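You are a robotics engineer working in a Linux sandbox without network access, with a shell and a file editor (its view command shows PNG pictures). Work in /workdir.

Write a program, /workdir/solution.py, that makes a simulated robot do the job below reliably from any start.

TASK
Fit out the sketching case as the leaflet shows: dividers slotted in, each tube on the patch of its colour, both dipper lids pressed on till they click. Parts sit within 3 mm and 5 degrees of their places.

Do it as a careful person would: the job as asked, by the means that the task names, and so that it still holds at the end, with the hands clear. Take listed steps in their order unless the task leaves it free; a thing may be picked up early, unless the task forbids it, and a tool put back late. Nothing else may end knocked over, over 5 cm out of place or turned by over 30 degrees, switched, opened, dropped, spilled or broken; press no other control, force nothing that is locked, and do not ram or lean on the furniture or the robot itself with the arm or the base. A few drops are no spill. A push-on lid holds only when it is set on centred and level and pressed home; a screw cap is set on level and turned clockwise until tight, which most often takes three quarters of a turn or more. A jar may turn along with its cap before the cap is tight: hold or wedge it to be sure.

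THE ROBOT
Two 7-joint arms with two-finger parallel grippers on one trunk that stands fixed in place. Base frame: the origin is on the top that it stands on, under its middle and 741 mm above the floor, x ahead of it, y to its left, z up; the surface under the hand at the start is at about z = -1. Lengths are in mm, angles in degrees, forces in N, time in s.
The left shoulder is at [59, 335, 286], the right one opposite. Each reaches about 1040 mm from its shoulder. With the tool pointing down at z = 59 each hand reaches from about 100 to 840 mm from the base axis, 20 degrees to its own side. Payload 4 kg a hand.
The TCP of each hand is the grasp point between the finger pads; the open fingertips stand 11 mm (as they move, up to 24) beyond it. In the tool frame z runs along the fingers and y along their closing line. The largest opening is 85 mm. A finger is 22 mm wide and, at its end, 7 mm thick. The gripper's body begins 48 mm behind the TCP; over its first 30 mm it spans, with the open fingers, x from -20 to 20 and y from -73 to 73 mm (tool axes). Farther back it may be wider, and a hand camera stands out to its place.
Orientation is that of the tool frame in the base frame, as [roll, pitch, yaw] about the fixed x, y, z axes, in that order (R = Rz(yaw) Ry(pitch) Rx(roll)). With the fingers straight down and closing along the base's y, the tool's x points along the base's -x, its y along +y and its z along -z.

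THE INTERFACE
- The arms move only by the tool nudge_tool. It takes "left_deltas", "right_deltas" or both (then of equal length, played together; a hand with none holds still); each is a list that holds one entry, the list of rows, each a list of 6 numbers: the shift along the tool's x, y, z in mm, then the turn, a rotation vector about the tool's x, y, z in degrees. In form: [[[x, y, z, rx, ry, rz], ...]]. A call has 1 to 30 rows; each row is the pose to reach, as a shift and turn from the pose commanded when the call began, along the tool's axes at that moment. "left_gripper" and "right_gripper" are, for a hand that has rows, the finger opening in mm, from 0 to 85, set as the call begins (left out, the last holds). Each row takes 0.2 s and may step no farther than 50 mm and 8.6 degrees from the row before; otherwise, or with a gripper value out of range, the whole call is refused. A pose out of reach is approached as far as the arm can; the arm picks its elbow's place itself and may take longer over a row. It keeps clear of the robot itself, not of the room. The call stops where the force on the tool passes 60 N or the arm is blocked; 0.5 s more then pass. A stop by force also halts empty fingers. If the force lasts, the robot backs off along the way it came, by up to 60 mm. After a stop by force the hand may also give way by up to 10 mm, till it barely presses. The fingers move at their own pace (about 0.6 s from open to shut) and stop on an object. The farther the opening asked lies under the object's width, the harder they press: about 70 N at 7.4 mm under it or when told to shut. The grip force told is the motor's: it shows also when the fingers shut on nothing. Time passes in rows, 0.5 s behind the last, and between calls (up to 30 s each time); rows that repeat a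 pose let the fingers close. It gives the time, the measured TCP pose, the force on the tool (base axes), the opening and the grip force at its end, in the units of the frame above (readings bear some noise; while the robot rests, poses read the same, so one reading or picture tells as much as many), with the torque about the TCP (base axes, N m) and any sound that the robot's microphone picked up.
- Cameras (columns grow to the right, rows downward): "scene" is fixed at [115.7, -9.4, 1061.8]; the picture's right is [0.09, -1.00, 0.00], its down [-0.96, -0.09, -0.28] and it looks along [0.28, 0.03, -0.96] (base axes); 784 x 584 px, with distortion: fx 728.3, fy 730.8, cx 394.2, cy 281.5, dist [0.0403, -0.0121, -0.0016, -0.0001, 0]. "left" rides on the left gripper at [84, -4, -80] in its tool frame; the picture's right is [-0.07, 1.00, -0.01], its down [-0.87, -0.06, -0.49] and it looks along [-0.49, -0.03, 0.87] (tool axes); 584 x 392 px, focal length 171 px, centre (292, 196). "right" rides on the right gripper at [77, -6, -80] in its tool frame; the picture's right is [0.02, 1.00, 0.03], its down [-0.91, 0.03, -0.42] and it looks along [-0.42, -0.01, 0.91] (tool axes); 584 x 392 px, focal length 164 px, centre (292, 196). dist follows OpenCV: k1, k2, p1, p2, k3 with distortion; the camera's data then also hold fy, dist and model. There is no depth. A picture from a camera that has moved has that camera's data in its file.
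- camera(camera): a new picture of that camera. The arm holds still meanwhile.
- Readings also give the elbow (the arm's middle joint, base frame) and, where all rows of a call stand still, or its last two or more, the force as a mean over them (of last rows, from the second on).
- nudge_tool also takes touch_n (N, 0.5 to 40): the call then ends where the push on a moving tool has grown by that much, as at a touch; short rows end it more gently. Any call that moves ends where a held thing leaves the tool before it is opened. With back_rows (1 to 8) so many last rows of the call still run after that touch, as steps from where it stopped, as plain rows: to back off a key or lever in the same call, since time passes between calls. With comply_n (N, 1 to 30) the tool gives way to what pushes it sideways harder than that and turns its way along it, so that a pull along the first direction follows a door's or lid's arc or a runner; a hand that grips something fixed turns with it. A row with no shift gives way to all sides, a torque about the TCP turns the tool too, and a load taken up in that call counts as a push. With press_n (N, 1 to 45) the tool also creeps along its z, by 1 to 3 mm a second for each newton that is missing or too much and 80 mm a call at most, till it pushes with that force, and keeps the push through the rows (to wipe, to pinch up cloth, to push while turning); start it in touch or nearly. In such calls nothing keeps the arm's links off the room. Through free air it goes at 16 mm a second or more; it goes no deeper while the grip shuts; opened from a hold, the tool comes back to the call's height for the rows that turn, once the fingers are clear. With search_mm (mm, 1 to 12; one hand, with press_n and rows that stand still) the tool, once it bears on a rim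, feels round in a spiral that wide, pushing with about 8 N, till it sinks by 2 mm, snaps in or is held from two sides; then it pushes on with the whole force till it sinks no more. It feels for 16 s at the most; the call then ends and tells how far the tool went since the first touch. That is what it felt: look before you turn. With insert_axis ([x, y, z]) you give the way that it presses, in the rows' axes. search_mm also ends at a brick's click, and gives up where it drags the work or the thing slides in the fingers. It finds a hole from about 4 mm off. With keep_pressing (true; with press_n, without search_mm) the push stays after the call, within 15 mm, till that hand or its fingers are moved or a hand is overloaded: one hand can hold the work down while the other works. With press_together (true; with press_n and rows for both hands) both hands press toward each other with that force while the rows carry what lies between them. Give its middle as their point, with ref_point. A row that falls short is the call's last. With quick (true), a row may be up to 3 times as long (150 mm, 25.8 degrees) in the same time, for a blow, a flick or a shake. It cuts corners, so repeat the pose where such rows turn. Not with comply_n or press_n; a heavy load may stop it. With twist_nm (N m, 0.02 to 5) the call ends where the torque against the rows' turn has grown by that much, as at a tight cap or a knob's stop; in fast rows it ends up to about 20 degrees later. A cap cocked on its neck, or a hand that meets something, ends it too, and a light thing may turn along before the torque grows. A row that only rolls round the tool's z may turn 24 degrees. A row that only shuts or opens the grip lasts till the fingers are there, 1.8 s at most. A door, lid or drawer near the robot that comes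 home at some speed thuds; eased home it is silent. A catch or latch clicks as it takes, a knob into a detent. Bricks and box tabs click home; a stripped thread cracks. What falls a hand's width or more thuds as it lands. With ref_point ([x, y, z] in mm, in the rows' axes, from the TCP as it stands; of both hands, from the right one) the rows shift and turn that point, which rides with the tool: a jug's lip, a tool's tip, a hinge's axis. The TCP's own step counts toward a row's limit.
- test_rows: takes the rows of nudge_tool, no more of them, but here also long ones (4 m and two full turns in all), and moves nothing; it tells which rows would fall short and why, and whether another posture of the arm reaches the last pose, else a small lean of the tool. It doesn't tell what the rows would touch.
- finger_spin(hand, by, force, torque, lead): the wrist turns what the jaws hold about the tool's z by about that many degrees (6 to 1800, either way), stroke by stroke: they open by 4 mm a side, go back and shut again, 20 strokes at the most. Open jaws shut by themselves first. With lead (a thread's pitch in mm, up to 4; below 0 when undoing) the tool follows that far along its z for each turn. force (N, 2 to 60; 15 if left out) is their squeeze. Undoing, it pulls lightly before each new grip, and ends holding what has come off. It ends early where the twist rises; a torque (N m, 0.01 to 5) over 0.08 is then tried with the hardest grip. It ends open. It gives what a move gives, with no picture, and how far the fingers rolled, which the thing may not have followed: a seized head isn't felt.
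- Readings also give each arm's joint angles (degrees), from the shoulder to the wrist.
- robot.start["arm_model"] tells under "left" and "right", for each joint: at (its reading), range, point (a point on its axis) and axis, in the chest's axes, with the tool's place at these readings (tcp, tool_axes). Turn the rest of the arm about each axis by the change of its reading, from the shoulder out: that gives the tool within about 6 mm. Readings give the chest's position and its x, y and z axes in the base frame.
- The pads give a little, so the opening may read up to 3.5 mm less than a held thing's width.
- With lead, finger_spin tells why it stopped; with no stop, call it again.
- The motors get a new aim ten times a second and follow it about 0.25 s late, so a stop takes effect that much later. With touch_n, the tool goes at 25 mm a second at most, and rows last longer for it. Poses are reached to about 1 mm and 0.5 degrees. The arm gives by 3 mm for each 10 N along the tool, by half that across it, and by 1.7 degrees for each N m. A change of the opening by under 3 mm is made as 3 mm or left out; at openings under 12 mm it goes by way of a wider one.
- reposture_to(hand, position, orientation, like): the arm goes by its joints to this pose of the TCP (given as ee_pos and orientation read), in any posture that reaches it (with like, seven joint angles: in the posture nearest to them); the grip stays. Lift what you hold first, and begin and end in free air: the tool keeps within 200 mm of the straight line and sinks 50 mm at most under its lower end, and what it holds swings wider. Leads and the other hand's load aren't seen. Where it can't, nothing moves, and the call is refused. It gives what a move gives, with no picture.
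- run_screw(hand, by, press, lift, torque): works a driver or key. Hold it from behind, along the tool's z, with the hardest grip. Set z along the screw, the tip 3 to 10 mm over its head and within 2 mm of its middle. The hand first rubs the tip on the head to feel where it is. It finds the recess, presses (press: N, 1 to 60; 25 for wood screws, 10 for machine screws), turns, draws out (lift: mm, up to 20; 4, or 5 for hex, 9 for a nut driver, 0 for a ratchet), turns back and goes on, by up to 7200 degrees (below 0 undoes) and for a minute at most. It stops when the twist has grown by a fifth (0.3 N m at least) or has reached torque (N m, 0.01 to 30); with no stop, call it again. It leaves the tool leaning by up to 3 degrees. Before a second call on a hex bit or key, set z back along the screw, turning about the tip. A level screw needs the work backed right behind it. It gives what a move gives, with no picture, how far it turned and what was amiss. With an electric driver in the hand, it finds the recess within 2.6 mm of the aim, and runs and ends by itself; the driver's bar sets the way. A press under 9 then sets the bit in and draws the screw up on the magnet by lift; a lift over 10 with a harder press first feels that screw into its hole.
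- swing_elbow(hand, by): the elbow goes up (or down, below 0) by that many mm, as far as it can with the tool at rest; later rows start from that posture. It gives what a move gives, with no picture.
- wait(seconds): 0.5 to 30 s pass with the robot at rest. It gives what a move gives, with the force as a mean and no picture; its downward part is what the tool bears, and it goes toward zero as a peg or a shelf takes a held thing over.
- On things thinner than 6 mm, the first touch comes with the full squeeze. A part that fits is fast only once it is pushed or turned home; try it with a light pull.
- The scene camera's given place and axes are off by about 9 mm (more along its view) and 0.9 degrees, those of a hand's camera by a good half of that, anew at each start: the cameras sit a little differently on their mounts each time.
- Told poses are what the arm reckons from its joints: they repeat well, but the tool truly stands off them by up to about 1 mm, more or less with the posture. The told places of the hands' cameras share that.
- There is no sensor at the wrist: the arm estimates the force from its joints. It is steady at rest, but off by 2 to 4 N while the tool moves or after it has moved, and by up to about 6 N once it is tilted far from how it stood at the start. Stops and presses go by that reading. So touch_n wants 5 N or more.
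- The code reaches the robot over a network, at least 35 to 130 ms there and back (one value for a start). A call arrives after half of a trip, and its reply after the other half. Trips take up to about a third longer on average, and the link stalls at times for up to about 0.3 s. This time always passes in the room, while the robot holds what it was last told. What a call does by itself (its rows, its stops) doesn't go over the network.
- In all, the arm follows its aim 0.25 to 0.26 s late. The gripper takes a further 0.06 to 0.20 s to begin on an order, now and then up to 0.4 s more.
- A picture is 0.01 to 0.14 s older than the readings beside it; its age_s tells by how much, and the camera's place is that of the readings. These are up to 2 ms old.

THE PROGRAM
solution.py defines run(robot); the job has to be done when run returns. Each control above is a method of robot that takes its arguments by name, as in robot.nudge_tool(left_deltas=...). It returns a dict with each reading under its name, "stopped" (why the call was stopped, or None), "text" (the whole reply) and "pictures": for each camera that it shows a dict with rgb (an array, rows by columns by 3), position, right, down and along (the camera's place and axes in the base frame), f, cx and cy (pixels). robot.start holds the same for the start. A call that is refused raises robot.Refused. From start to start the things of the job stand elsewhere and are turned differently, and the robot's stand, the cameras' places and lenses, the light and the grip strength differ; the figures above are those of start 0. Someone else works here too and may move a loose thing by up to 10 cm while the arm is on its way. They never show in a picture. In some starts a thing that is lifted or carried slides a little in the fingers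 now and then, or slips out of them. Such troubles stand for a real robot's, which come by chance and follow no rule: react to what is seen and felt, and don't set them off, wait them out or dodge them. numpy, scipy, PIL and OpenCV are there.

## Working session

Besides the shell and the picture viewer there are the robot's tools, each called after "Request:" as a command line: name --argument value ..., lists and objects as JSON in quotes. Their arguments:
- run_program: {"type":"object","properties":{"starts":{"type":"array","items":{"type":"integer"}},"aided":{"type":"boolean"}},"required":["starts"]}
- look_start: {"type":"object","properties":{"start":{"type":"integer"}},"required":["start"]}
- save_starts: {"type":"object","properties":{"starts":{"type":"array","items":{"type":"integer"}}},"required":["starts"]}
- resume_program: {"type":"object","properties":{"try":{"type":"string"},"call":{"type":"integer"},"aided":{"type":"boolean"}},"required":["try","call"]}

Start 0 reads:
t: 0.0
left_ee_pos: [413.4, 201.2, 278.4]
left_orientation: [-180.0, 0.0, -180.0]
left_contact_force: [0.0, 0.0, 0.0]
left_ft_torque: [0.0, 0.0, 0.0]
left_width: 85.2
left_finger_force: 0.1
left_joint angles: [-9.1, 14.5, -36.3, 98.4, 9.1, 70.0, 150.5]
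left_elbow: [158.9, 353.1, 694.0]
right_ee_pos: [442.2, -126.2, 337.2]
right_orientation: [-180.0, 0.0, -179.9]
right_contact_force: [0.0, 0.0, 0.0]
right_ft_torque: [0.0, 0.0, 0.0]
right_width: 85.2
right_finger_force: 0.0
right_joint angles: [6.0, 19.7, -31.8, 80.1, 10.3, 83.1, 142.5]
right_elbow: [198.8, -322.1, 683.0]
chest position: [-0.1, 0.0, 286.0]
chest axes: [[1.0, 0.0, 0.0], [0.0, 1.0, 0.0], [0.0, 0.0, 1.0]]
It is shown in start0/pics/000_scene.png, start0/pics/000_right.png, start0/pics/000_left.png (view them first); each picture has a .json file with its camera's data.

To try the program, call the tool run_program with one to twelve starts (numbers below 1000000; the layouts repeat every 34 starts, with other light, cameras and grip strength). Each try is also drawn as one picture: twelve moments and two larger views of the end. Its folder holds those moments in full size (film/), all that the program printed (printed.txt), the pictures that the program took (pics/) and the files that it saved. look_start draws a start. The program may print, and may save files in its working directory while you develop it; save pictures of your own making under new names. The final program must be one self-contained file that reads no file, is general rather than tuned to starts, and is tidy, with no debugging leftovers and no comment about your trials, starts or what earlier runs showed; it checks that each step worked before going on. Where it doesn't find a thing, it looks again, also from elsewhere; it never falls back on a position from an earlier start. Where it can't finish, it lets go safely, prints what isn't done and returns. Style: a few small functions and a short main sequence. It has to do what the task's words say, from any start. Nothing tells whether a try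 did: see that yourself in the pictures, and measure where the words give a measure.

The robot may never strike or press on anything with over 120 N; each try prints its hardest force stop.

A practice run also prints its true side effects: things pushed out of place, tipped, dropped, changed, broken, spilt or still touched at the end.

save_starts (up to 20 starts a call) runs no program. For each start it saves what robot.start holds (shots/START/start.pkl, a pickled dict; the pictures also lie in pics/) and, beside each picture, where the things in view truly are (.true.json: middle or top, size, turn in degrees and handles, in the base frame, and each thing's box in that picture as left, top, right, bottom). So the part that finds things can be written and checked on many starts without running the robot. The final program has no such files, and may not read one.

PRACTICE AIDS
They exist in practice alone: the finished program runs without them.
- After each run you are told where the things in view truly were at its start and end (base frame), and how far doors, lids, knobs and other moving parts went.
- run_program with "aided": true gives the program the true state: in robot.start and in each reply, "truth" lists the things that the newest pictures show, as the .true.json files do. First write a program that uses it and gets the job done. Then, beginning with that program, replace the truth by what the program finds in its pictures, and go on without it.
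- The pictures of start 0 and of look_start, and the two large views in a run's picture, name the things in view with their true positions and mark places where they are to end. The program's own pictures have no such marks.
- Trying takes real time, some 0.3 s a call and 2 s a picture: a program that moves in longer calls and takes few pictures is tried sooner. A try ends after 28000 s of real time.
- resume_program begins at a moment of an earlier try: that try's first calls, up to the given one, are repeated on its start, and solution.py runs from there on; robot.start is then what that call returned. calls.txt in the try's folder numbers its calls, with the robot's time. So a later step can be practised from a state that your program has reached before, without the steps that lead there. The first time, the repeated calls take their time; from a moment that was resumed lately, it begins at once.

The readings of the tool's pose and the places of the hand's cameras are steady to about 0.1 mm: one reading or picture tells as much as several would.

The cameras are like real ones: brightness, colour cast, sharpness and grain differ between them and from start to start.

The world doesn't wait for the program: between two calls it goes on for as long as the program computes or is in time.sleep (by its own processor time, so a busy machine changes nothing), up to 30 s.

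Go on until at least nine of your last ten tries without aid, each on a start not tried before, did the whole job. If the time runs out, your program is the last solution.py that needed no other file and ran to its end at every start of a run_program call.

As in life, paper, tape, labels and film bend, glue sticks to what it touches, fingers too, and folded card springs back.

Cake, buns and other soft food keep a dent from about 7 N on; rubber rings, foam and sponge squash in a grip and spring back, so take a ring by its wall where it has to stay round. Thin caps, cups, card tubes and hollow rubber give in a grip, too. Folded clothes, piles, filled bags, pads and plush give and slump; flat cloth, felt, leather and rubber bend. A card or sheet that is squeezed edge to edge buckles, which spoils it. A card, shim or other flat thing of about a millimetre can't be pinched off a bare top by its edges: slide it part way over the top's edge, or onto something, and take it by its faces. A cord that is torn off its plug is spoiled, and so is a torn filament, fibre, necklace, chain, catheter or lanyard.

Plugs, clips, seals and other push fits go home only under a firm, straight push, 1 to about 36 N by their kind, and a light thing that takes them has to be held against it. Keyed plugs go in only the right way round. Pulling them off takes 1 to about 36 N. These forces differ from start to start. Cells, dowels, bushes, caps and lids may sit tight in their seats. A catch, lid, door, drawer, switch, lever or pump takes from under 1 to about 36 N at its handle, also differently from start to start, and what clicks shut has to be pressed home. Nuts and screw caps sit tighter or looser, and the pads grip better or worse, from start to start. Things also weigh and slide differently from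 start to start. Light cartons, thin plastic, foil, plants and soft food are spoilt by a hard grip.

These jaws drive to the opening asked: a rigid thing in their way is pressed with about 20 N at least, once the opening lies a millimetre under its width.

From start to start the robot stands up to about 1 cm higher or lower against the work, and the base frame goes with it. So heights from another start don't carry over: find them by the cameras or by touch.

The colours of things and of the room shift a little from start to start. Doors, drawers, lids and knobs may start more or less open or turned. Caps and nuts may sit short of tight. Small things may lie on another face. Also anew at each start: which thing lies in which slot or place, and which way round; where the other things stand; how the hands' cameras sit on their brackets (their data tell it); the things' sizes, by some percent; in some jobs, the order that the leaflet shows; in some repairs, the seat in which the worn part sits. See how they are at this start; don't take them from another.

```bash
cd /workdir; ls -laR . | head -50; cat start0/pics/*.json
```

```text
.:
total 16
drwxr-xr-x  4 agent agent 4096 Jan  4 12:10 .
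drwxr-xr-x 22 root  root  4096 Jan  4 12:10 ..
drwxr-xr-x  2 agent agent 4096 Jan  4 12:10 pics
drwxr-xr-x  3 agent agent 4096 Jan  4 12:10 start0

./pics:
total 8
drwxr-xr-x 2 agent agent 4096 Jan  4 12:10 .
drwxr-xr-x 4 agent agent 4096 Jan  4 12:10 ..

./start0:
total 12
drwxr-xr-x 3 agent agent 4096 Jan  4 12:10 .
drwxr-xr-x 4 agent agent 4096 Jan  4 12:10 ..
drwxr-xr-x 2 agent agent 4096 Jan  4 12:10 pics

./start0/pics:
total 1368
drwxr-xr-x 2 agent agent   4096 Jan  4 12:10 .
drwxr-xr-x 3 agent agent   4096 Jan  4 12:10 ..
-rw-r--r-- 1 agent agent    196 Jan  1  1970 000_left.json
-rw-r--r-- 1 agent agent 408841 Jan  1  1970 000_left.png
-rw-r--r-- 1 agent agent    198 Jan  1  1970 000_right.json
-rw-r--r-- 1 agent agent 367924 Jan  1  1970 000_right.png
-rw-r--r-- 1 agent agent    273 Jan  1  1970 000_scene.json
-rw-r--r-- 1 agent agent 599714 Jan  1  1970 000_scene.png
{"position": [329.1, 196.9, 358.5], "right": [0.0709, 0.9975, 0.0047], "down": [0.8684, -0.0641, 0.4917], "along": [0.4907, -0.0308, -0.8707], "f": 170.7, "cx": 292.0, "cy": 196.0, "age_s": 0.131}{"position": [365.8, -131.8, 417.4], "right": [-0.0249, 0.9993, -0.0275], "down": [0.9079, 0.0341, 0.4178], "along": [0.4185, -0.0146, -0.9081], "f": 163.5, "cx": 292.0, "cy": 196.0, "age_s": 0.111}{"position": [115.7, -9.4, 1061.8], "right": [0.0902, -0.9959, 0.0], "down": [-0.9561, -0.0866, -0.2801], "along": [0.2789, 0.0253, -0.96], "f": 728.3, "cx": 394.2, "cy": 281.5, "fy": 730.8, "dist": [0.0403, -0.0121, -0.0016, -0.0001, 0], "model": "radial", "age_s": 0.129}
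```

View /workdir/start0/pics/000_scene.png

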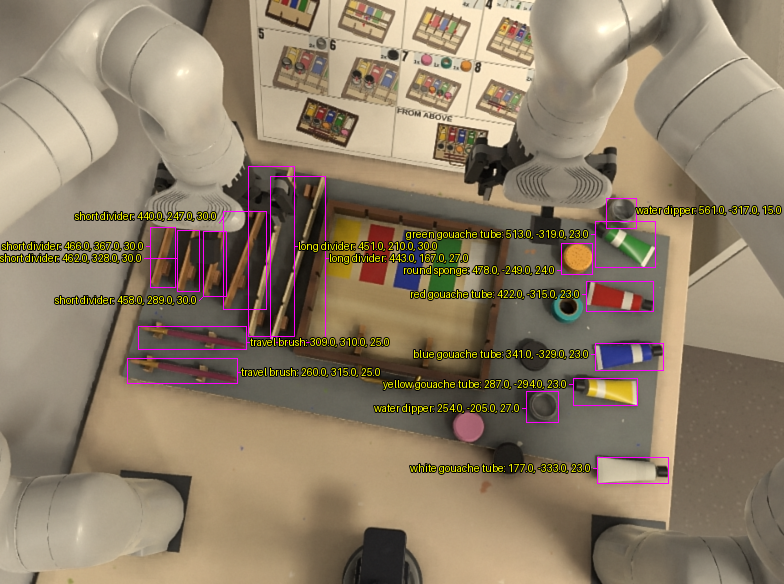

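View /workdir/start0/pics/000_right.png

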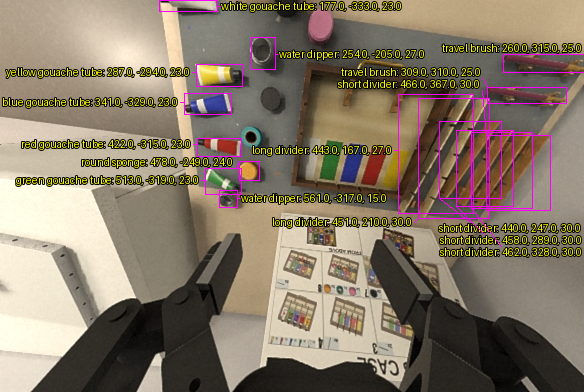

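View /workdir/start0/pics/000_left.png

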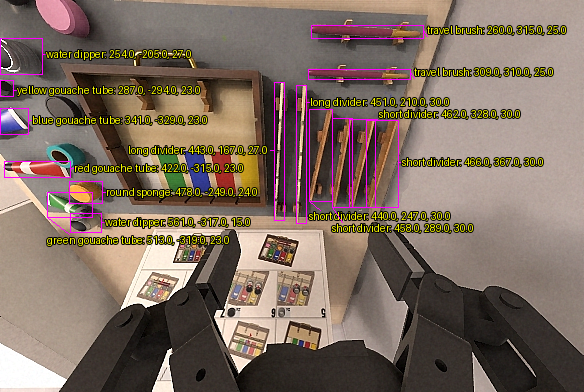

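Request:
save_starts --starts '[0,1,2,3,4,5,6,7,8,9,10,11,12,13,14,15,16,17,18,19]'

```text
shots/0: start.pkl, pics/000_scene.true.json, pics/000_right.true.json, pics/000_left.true.json
shots/1: start.pkl, pics/000_scene.true.json, pics/000_right.true.json, pics/000_left.true.json
shots/2: start.pkl, pics/000_scene.true.json, pics/000_right.true.json, pics/000_left.true.json
shots/3: start.pkl, pics/000_scene.true.json, pics/000_right.true.json, pics/000_left.true.json
shots/4: start.pkl, pics/000_scene.true.json, pics/000_right.true.json, pics/000_left.true.json
shots/5: start.pkl, pics/000_scene.true.json, pics/000_right.true.json, pics/000_left.true.json
shots/6: start.pkl, pics/000_scene.true.json, pics/000_right.true.json, pics/000_left.true.json
shots/7: start.pkl, pics/000_scene.true.json, pics/000_right.true.json, pics/000_left.true.json
shots/8: start.pkl, pics/000_scene.true.json, pics/000_right.true.json, pics/000_left.true.json
shots/9: start.pkl, pics/000_scene.true.json, pics/000_right.true.json, pics/000_left.true.json
shots/10: start.pkl, pics/000_scene.true.json, pics/000_right.true.json, pics/000_left.true.json
shots/11: start.pkl, pics/000_scene.true.json, pics/000_right.true.json, pics/000_left.true.json
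shots/12: start.pkl, pics/000_scene.true.json, pics/000_right.true.json, pics/000_left.true.json
shots/13: start.pkl, pics/000_scene.true.json, pics/000_right.true.json, pics/000_left.true.json
shots/14: start.pkl, pics/000_scene.true.json, pics/000_right.true.json, pics/000_left.true.json
shots/15: start.pkl, pics/000_scene.true.json, pics/000_right.true.json, pics/000_left.true.json
shots/16: start.pkl, pics/000_scene.true.json, pics/000_right.true.json, pics/000_left.true.json
shots/17: start.pkl, pics/000_scene.true.json, pics/000_right.true.json, pics/000_left.true.json
shots/18: start.pkl, pics/000_scene.true.json, pics/000_right.true.json, pics/000_left.true.json
shots/19: start.pkl, pics/000_scene.true.json, pics/000_right.true.json, pics/000_left.true.json
```

```bash
cd /workdir; nproc; free -g; python3 -c "import cv2, scipy, numpy, sys; print(cv2.__version__, scipy.__version__, numpy.__version__, sys.version)"; pip list 2>/dev/null
```

```text
2
               total        used        free      shared  buff/cache   available
Mem:               3           0           3           0           0           3
Swap:              0           0           0
4.12.0 1.16.1 2.3.5 3.13.15 (main, Aug  5 2026, 12:25:43) [GCC 15.3.0]
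```

Request:
save_starts --starts '[20,21,22,23,24,25,26,27,28,29,30,31,32,33]'

```text
shots/20: start.pkl, pics/000_scene.true.json, pics/000_right.true.json, pics/000_left.true.json
shots/21: start.pkl, pics/000_scene.true.json, pics/000_right.true.json, pics/000_left.true.json
shots/22: start.pkl, pics/000_scene.true.json, pics/000_right.true.json, pics/000_left.true.json
shots/23: start.pkl, pics/000_scene.true.json, pics/000_right.true.json, pics/000_left.true.json
shots/24: start.pkl, pics/000_scene.true.json, pics/000_right.true.json, pics/000_left.true.json
shots/25: start.pkl, pics/000_scene.true.json, pics/000_right.true.json, pics/000_left.true.json
shots/26: start.pkl, pics/000_scene.true.json, pics/000_right.true.json, pics/000_left.true.json
shots/27: start.pkl, pics/000_scene.true.json, pics/000_right.true.json, pics/000_left.true.json
shots/28: start.pkl, pics/000_scene.true.json, pics/000_right.true.json, pics/000_left.true.json
shots/29: start.pkl, pics/000_scene.true.json, pics/000_right.true.json, pics/000_left.true.json
shots/30: start.pkl, pics/000_scene.true.json, pics/000_right.true.json, pics/000_left.true.json
shots/31: start.pkl, pics/000_scene.true.json, pics/000_right.true.json, pics/000_left.true.json
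shots/32: start.pkl, pics/000_scene.true.json, pics/000_right.true.json, pics/000_left.true.json
shots/33: start.pkl, pics/000_scene.true.json, pics/000_right.true.json, pics/000_left.true.json
```

```bash
cd /workdir; ls shots/0 shots/0/pics; cat shots/0/pics/000_scene.true.json; python3 -c "
import pickle
d=pickle.load(open('shots/0/start.pkl','rb'))
for k,v in d.items():
    if k!='pictures': print(k,':',v)
    else:
        for c,p in v.items(): print(c,{a:(b if a!='rgb' else b.shape) for a,b in p.items()})
"
```

```text
shots/0:
pics
start.pkl

shots/0/pics:
000_left.json
000_left.png
000_left.true.json
000_right.json
000_right.png
000_right.true.json
000_scene.json
000_scene.png
000_scene.true.json
{"time_s": 0.0, "things": [{"name": "long divider", "centre": [443.0, 167.0, 27.0], "size": [266.0, 4.0, 23.0], "yaw": 171.0, "tilt": 2, "foot_top_z": [11.0, 43.0], "box": [270, 176, 325, 342]}, {"name": "long divider", "centre": [451.0, 210.0, 30.0], "size": [266.0, 4.0, 23.0], "yaw": 174.0, "tilt": 0, "foot_top_z": [19.0, 42.0], "box": [248, 166, 294, 336]}, {"name": "short divider", "centre": [440.0, 247.0, 30.0], "size": [173.0, 4.0, 23.0], "yaw": 168.0, "tilt": 1, "foot_top_z": [19.0, 42.0], "box": [223, 211, 266, 309]}, {"name": "short divider", "centre": [458.0, 289.0, 30.0], "size": [173.0, 4.0, 23.0], "yaw": -6.0, "tilt": 0, "foot_top_z": [19.0, 42.0], "box": [203, 231, 226, 296]}, {"name": "short divider", "centre": [462.0, 328.0, 30.0], "size": [173.0, 4.0, 23.0], "yaw": 174.0, "tilt": 0, "foot_top_z": [19.0, 42.0], "box": [177, 230, 199, 291]}, {"name": "short divider", "centre": [466.0, 367.0, 30.0], "size": [173.0, 4.0, 23.0], "yaw": 174.0, "tilt": 0, "foot_top_z": [19.0, 42.0], "box": [150, 227, 175, 287]}, {"name": "yellow gouache tube", "centre": [287.0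, -294.0, 23.0], "size": [35.0, 92.0, 25.0], "yaw": 1.0, "tilt": 7, "foot_top_z": [8.0, 39.0], "box": [573, 378, 637, 405]}, {"name": "red gouache tube", "centre": [422.0, -315.0, 23.0], "size": [35.0, 92.0, 25.0], "yaw": 171.0, "tilt": 7, "foot_top_z": [8.0, 39.0], "box": [586, 281, 653, 311]}, {"name": "blue gouache tube", "centre": [341.0, -329.0, 23.0], "size": [35.0, 92.0, 25.0], "yaw": -169.0, "tilt": 7, "foot_top_z": [8.0, 39.0], "box": [595, 343, 663, 370]}, {"name": "green gouache tube", "centre": [513.0, -319.0, 23.0], "size": [35.0, 92.0, 25.0], "yaw": -27.0, "tilt": 7, "foot_top_z": [8.0, 39.0], "box": [595, 221, 655, 267]}, {"name": "white gouache tube", "centre": [177.0, -333.0, 23.0], "size": [35.0, 92.0, 25.0], "yaw": -176.0, "tilt": 7, "foot_top_z": [8.0, 39.0], "box": [597, 457, 668, 483]}, {"name": "water dipper", "centre": [254.0, -205.0, 27.0], "size": [40.0, 40.0, 32.0], "yaw": -156.0, "tilt": 0, "foot_top_z": [11.0, 43.0], "box": [526, 391, 558, 422]}, {"name": "travel brush", "centre": [309.0, 310.0, 25.0], "size": [163.0, 10.0, 10.0], "yaw": 84.0, "tilt": 1, "foot_top_z": [18.0, 31.0], "box": [138, 326, 246, 349]}, {"name": "water dipper", "centre": [561.0, -317.0, 15.0], "size": [40.0, 40.0, 32.0], "yaw": -170.0, "tilt": 0, "foot_top_z": [-1.0, 31.0], "box": [606, 198, 636, 228]}, {"name": "travel brush", "centre": [260.0, 315.0, 25.0], "size": [163.0, 10.0, 10.0], "yaw": 84.0, "tilt": 1, "foot_top_z": [18.0, 31.0], "box": [127, 358, 237, 383]}, {"name": "round sponge", "centre": [478.0, -249.0, 24.0], "corners": [[494.0, -232.0, 35.0], [456.0, -247.0, 35.0], [462.0, -265.0, 35.0], [501.0, -250.0, 35.0]], "top_z": 37.0, "box": [561, 243, 592, 274]}]}stopped : None
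text : t: 0.0
left_ee_pos: [413.4, 201.2, 278.4]
left_orientation: [-180.0, 0.0, -180.0]
left_contact_force: [0.0, 0.0, 0.0]
left_ft_torque: [0.0, 0.0, 0.0]
left_width: 85.2
left_finger_force: 0.1
left_joint angles: [-9.1, 14.5, -36.3, 98.4, 9.1, 70.0, 150.5]
left_elbow: [158.9, 353.1, 694.0]
right_ee_pos: [442.2, -126.2, 337.2]
right_orientation: [-180.0, 0.0, -179.9]
right_contact_force: [0.0, 0.0, 0.0]
right_ft_torque: [0.0, 0.0, 0.0]
right_width: 85.2
right_finger_force: 0.0
right_joint angles: [6.0, 19.7, -31.8, 80.1, 10.3, 83.1, 142.5]
right_elbow: [198.8, -322.1, 683.0]
chest position: [-0.1, 0.0, 286.0]
chest axes: [[1.0, 0.0, 0.0], [0.0, 1.0, 0.0], [0.0, 0.0, 1.0]]
t : 0.0
left_ee_pos : [413.4, 201.2, 278.4]
left_orientation : [-180.0, 0.0, -180.0]
left_contact_force : [0.0, 0.0, 0.0]
left_ft_torque : [0.0, 0.0, 0.0]
left_width : 85.2
left_finger_force : 0.1
left_joint angles : [-9.1, 14.5, -36.3, 98.4, 9.1, 70.0, 150.5]
left_elbow : [158.9, 353.1, 694.0]
right_ee_pos : [442.2, -126.2, 337.2]
right_orientation : [-180.0, 0.0, -179.9]
right_contact_force : [0.0, 0.0, 0.0]
right_ft_torque : [0.0, 0.0, 0.0]
right_width : 85.2
right_finger_force : 0.0
right_joint angles : [6.0, 19.7, -31.8, 80.1, 10.3, 83.1, 142.5]
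right_elbow : [198.8, -322.1, 683.0]
chest position : [-0.1, 0.0, 286.0]
chest axes : [[1.0, 0.0, 0.0], [0.0, 1.0, 0.0], [0.0, 0.0, 1.0]]
scene {'position': array([ 115.7,   -9.4, 1061.8]), 'right': array([ 0.0902, -0.9959,  0.    ]), 'down': array([-0.9561, -0.0866, -0.2801]), 'along': array([ 0.2789,  0.0253, -0.96  ]), 'f': 728.3, 'cx': 394.2, 'cy': 281.5, 'fy': 730.8, 'dist': array([ 0.0403, -0.0121, -0.0016, -0.0001,  0.    ]), 'model': 'radial', 'age_s': 0.129, 'rgb': (584, 784, 3)}
right {'position': array([ 365.8, -131.8,  417.4]), 'right': array([-0.0249,  0.9993, -0.0275]), 'down': array([0.9079, 0.0341, 0.4178]), 'along': array([ 0.4185, -0.0146, -0.9081]), 'f': 163.5, 'cx': 292.0, 'cy': 196.0, 'age_s': 0.111, 'rgb': (392, 584, 3)}
left {'position': array([329.1, 196.9, 358.5]), 'right': array([0.0709, 0.9975, 0.0047]), 'down': array([ 0.8684, -0.0641,  0.4917]), 'along': array([ 0.4907, -0.0308, -0.8707]), 'f': 170.7, 'cx': 292.0, 'cy': 196.0, 'age_s': 0.131, 'rgb': (392, 584, 3)}
arm_model : {'left': {'at': [-9.11, 14.47, -36.33, 98.45, 9.05, 70.03, 150.54], 'range': [[-175.0, 175.0], [-126.0, 126.0], [-175.0, 175.0], [2.0, 145.0], [-175.0, 175.0], [-117.0, 117.0], [-175.0, 175.0]], 'point': [[60.0, 330.0, -128.3], [59.1, 335.3, 0.0], [110.0, 349.9, 203.7], [159.1, 352.6, 408.4], [326.9, 250.6, 338.2], [413.5, 201.5, 302.0], [413.5, 201.3, 134.6]], 'axis': [[0.0, 0.0, -1.0], [-0.1583, 0.9874, 0.0], [0.2467, 0.0396, 0.9683], [0.4389, 0.8863, -0.148], [0.8184, -0.4623, -0.3413], [0.4918, 0.8707, -0.0002], [0.0002, -0.0003, -1.0]], 'slides': [False, False, False, False, False, False, False], 'tcp': [413.5, 201.2, -7.5], 'tool_axes': [[-1.0, 0.0, -0.0002], [0.0, 1.0, -0.0003], [0.0002, -0.0003, -1.0]]}, 'right': {'at': [6.01, 19.69, -31.82, 80.06, 10.31, 83.09,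 142.52], 'range': [[-175.0, 175.0], [-126.0, 126.0], [-175.0, 175.0], [2.0, 145.0], [-175.0, 175.0], [-117.0, 117.0], [-175.0, 175.0]], 'point': [[60.0, -330.0, -128.3], [60.6, -335.3, 0.0], [131.7, -334.3, 198.1], [198.5, -321.8, 397.3], [358.9, -190.6, 373.6], [442.2, -126.4, 360.9], [442.2, -126.2, 193.4]], 'axis': [[0.0, 0.0, 1.0], [-0.1046, 0.9945, 0.0], [-0.3351, -0.0353, -0.9415], [-0.5825, 0.7931, 0.1776], [-0.7872, -0.605, 0.1195], [-0.6093, 0.7929, -0.0001], [-0.0007, -0.0004, 1.0]], 'slides': [False, False, False, False, False, False, False], 'tcp': [442.3, -126.2, 51.4], 'tool_axes': [[-1.0, -0.0011, -0.0007], [-0.0011, 1.0, 0.0004], [0.0007, 0.0004, -1.0]]}}
```

View /workdir/shots/0/pics/000_scene.png

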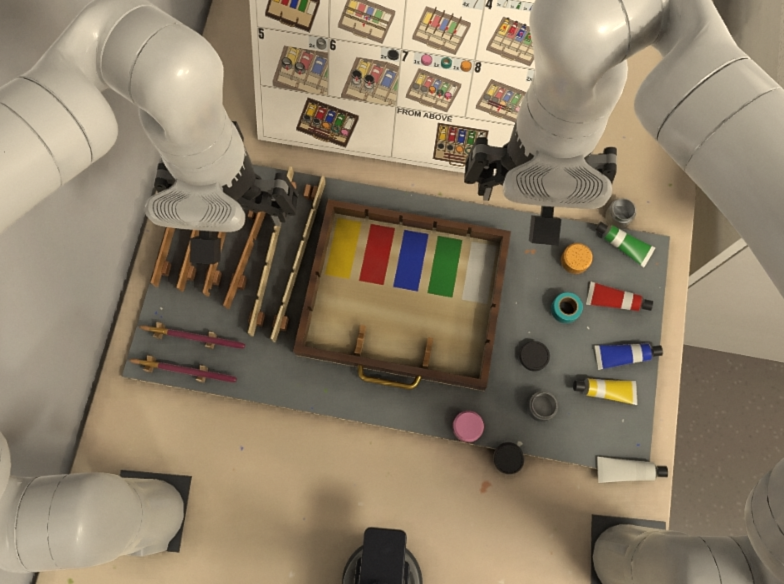

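```bash
cd /workdir; mkdir -p v; cat > mont.py <<'E'
import sys, cv2, numpy as np
def mont(files, cols, out, scale=1.0, labels=None):
    ims=[cv2.imread(f) if isinstance(f,str) else f for f in files]
    ims=[cv2.resize(i,None,fx=scale,fy=scale,interpolation=cv2.INTER_AREA if scale<1 else cv2.INTER_CUBIC) for i in ims]
    h=max(i.shape[0] for i in ims); w=max(i.shape[1] for i in ims)
    rows=(len(ims)+cols-1)//cols
    M=np.zeros((rows*h,cols*w,3),np.uint8)
    for k,i in enumerate(ims):
        if labels: cv2.putText(i,str(labels[k]),(5,20),cv2.FONT_HERSHEY_SIMPLEX,0.7,(0,0,255),2)
        M[k//cols*h:k//cols*h+i.shape[0],k%cols*w:k%cols*w+i.shape[1]]=i
    cv2.imwrite(out,M)
if __name__=='__main__':
    mont(sys.argv[4:],int(sys.argv[2]),sys.argv[1],float(sys.argv[3]))
E
python3 -c "
from mont import mont
for k in range(0,34,6):
    s=list(range(k+1,min(k+7,34)))
    mont([f'shots/{i}/pics/000_scene.png' for i in s],3,f'v/m{k}.jpg',0.8,s)
"
```

```text
(no output)
```

View /workdir/v/m0.jpg

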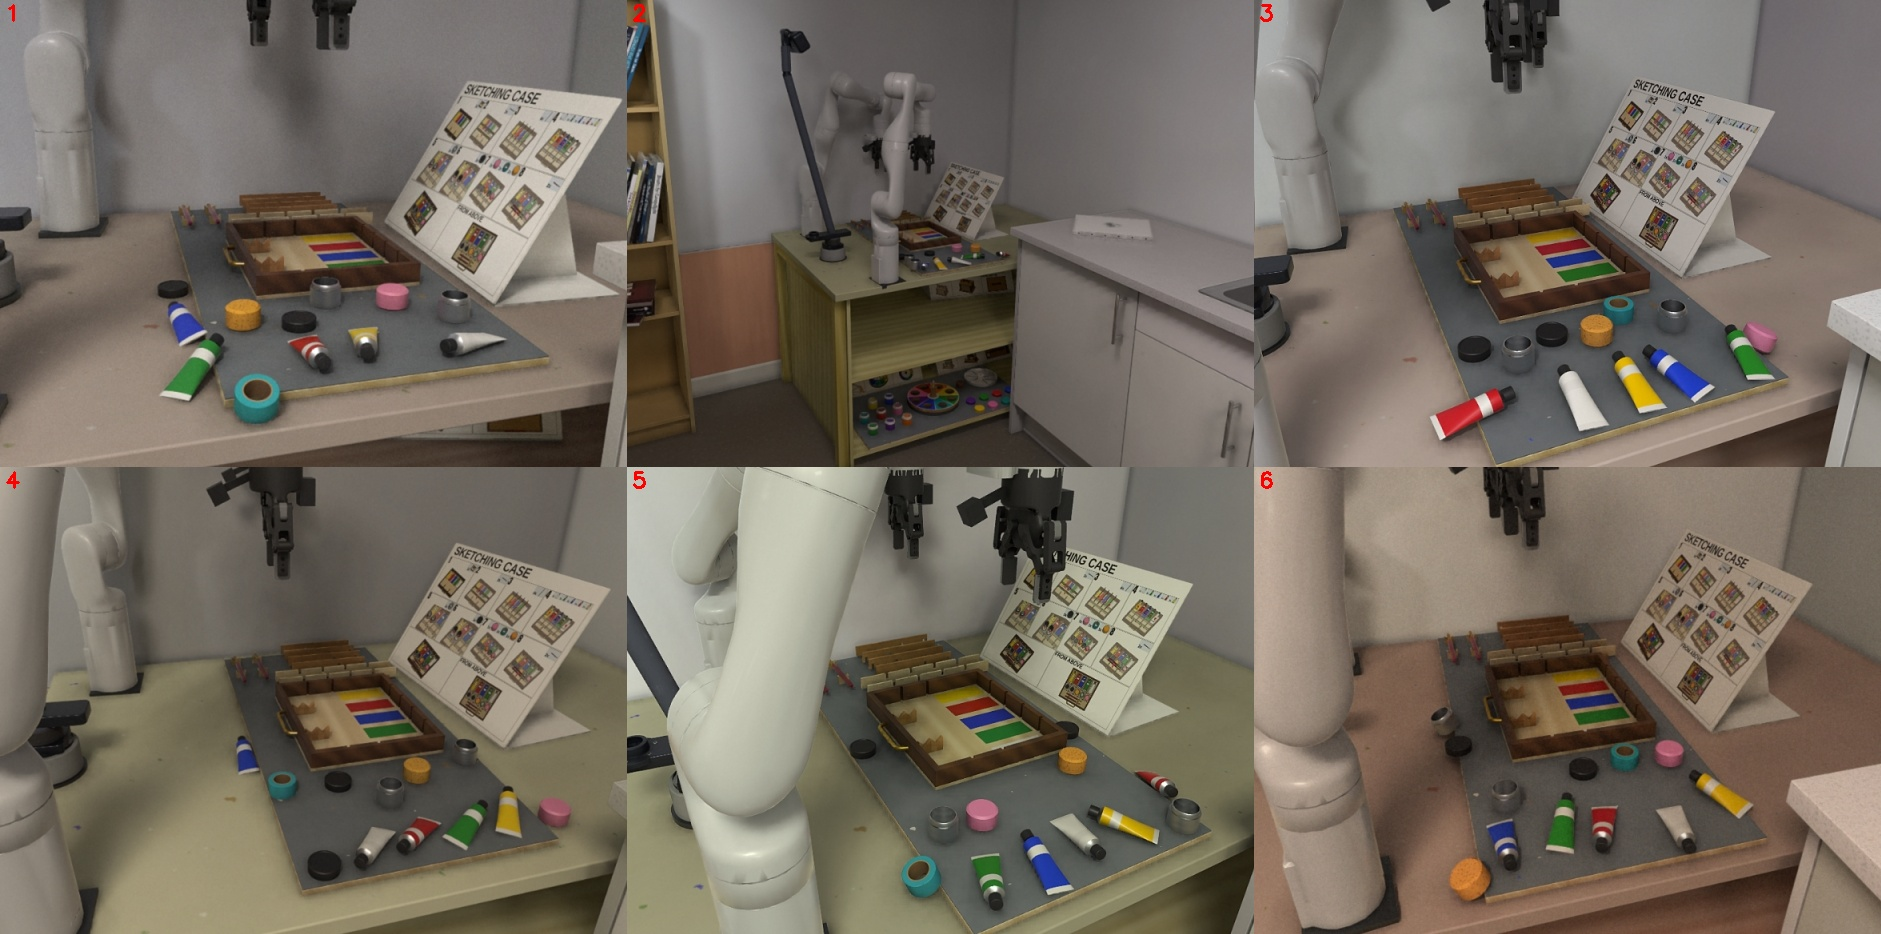

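View /workdir/v/m6.jpg

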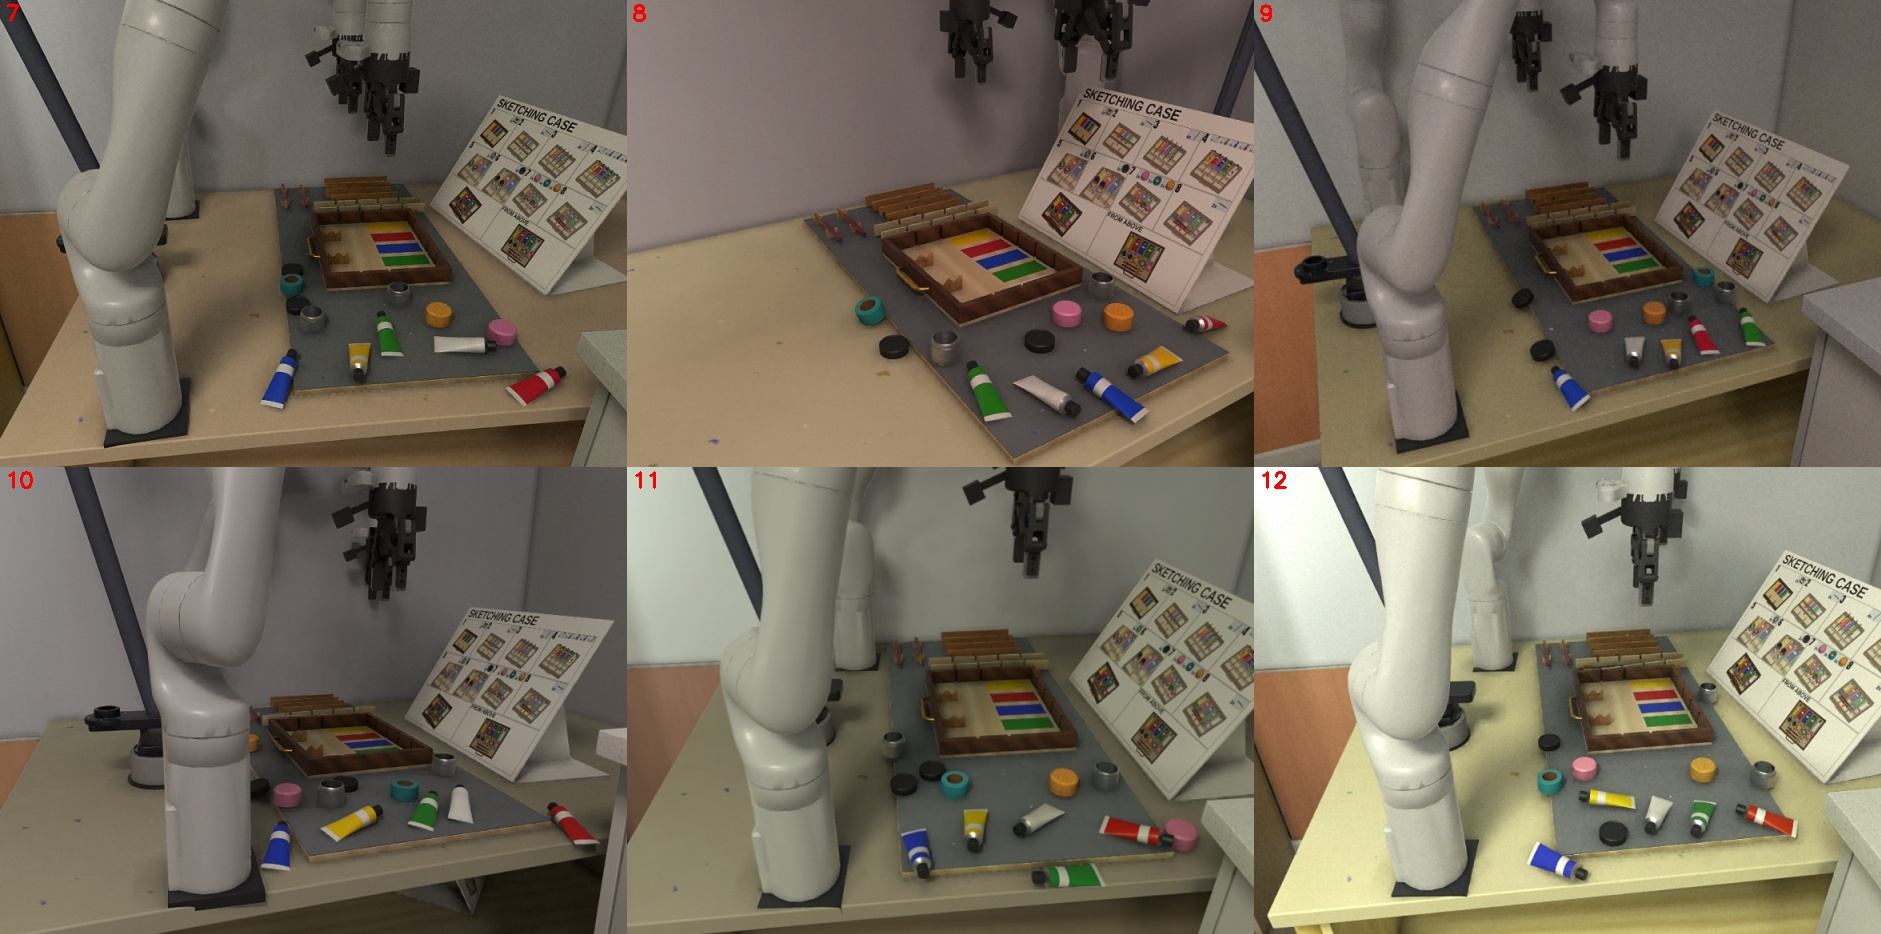

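Request:
look_start --start 1

```text
t: 0.0
left_ee_pos: [390.9, 242.7, 329.7]
left_orientation: [-179.9, 0.0, -179.8]
left_contact_force: [0.0, 0.0, 0.0]
left_ft_torque: [0.0, 0.0, 0.0]
left_width: 85.1
left_finger_force: 0.1
left_joint angles: [0.1, 5.4, -15.9, 96.9, 1.4, 77.9, 163.6]
left_elbow: [98.1, 336.2, 705.0]
right_ee_pos: [451.6, -86.6, 327.6]
right_orientation: [-180.0, 0.0, 180.0]
right_contact_force: [0.0, 0.0, 0.0]
right_ft_torque: [0.0, 0.0, 0.0]
right_width: 85.1
right_finger_force: 0.0
right_joint angles: [17.5, 22.4, -21.9, 76.3, 8.3, 82.8, 141.1]
right_elbow: [212.9, -287.8, 676.1]
chest position: [-0.0, 0.0, 285.8]
chest axes: [[1.0, 0.0002, 0.0], [-0.0002, 1.0, 0.0], [0.0, 0.0, 1.0]]
pictures: runs/003_start1/pics/000_scene.png, runs/003_start1/pics/000_right.png, runs/003_start1/pics/000_left.png
```

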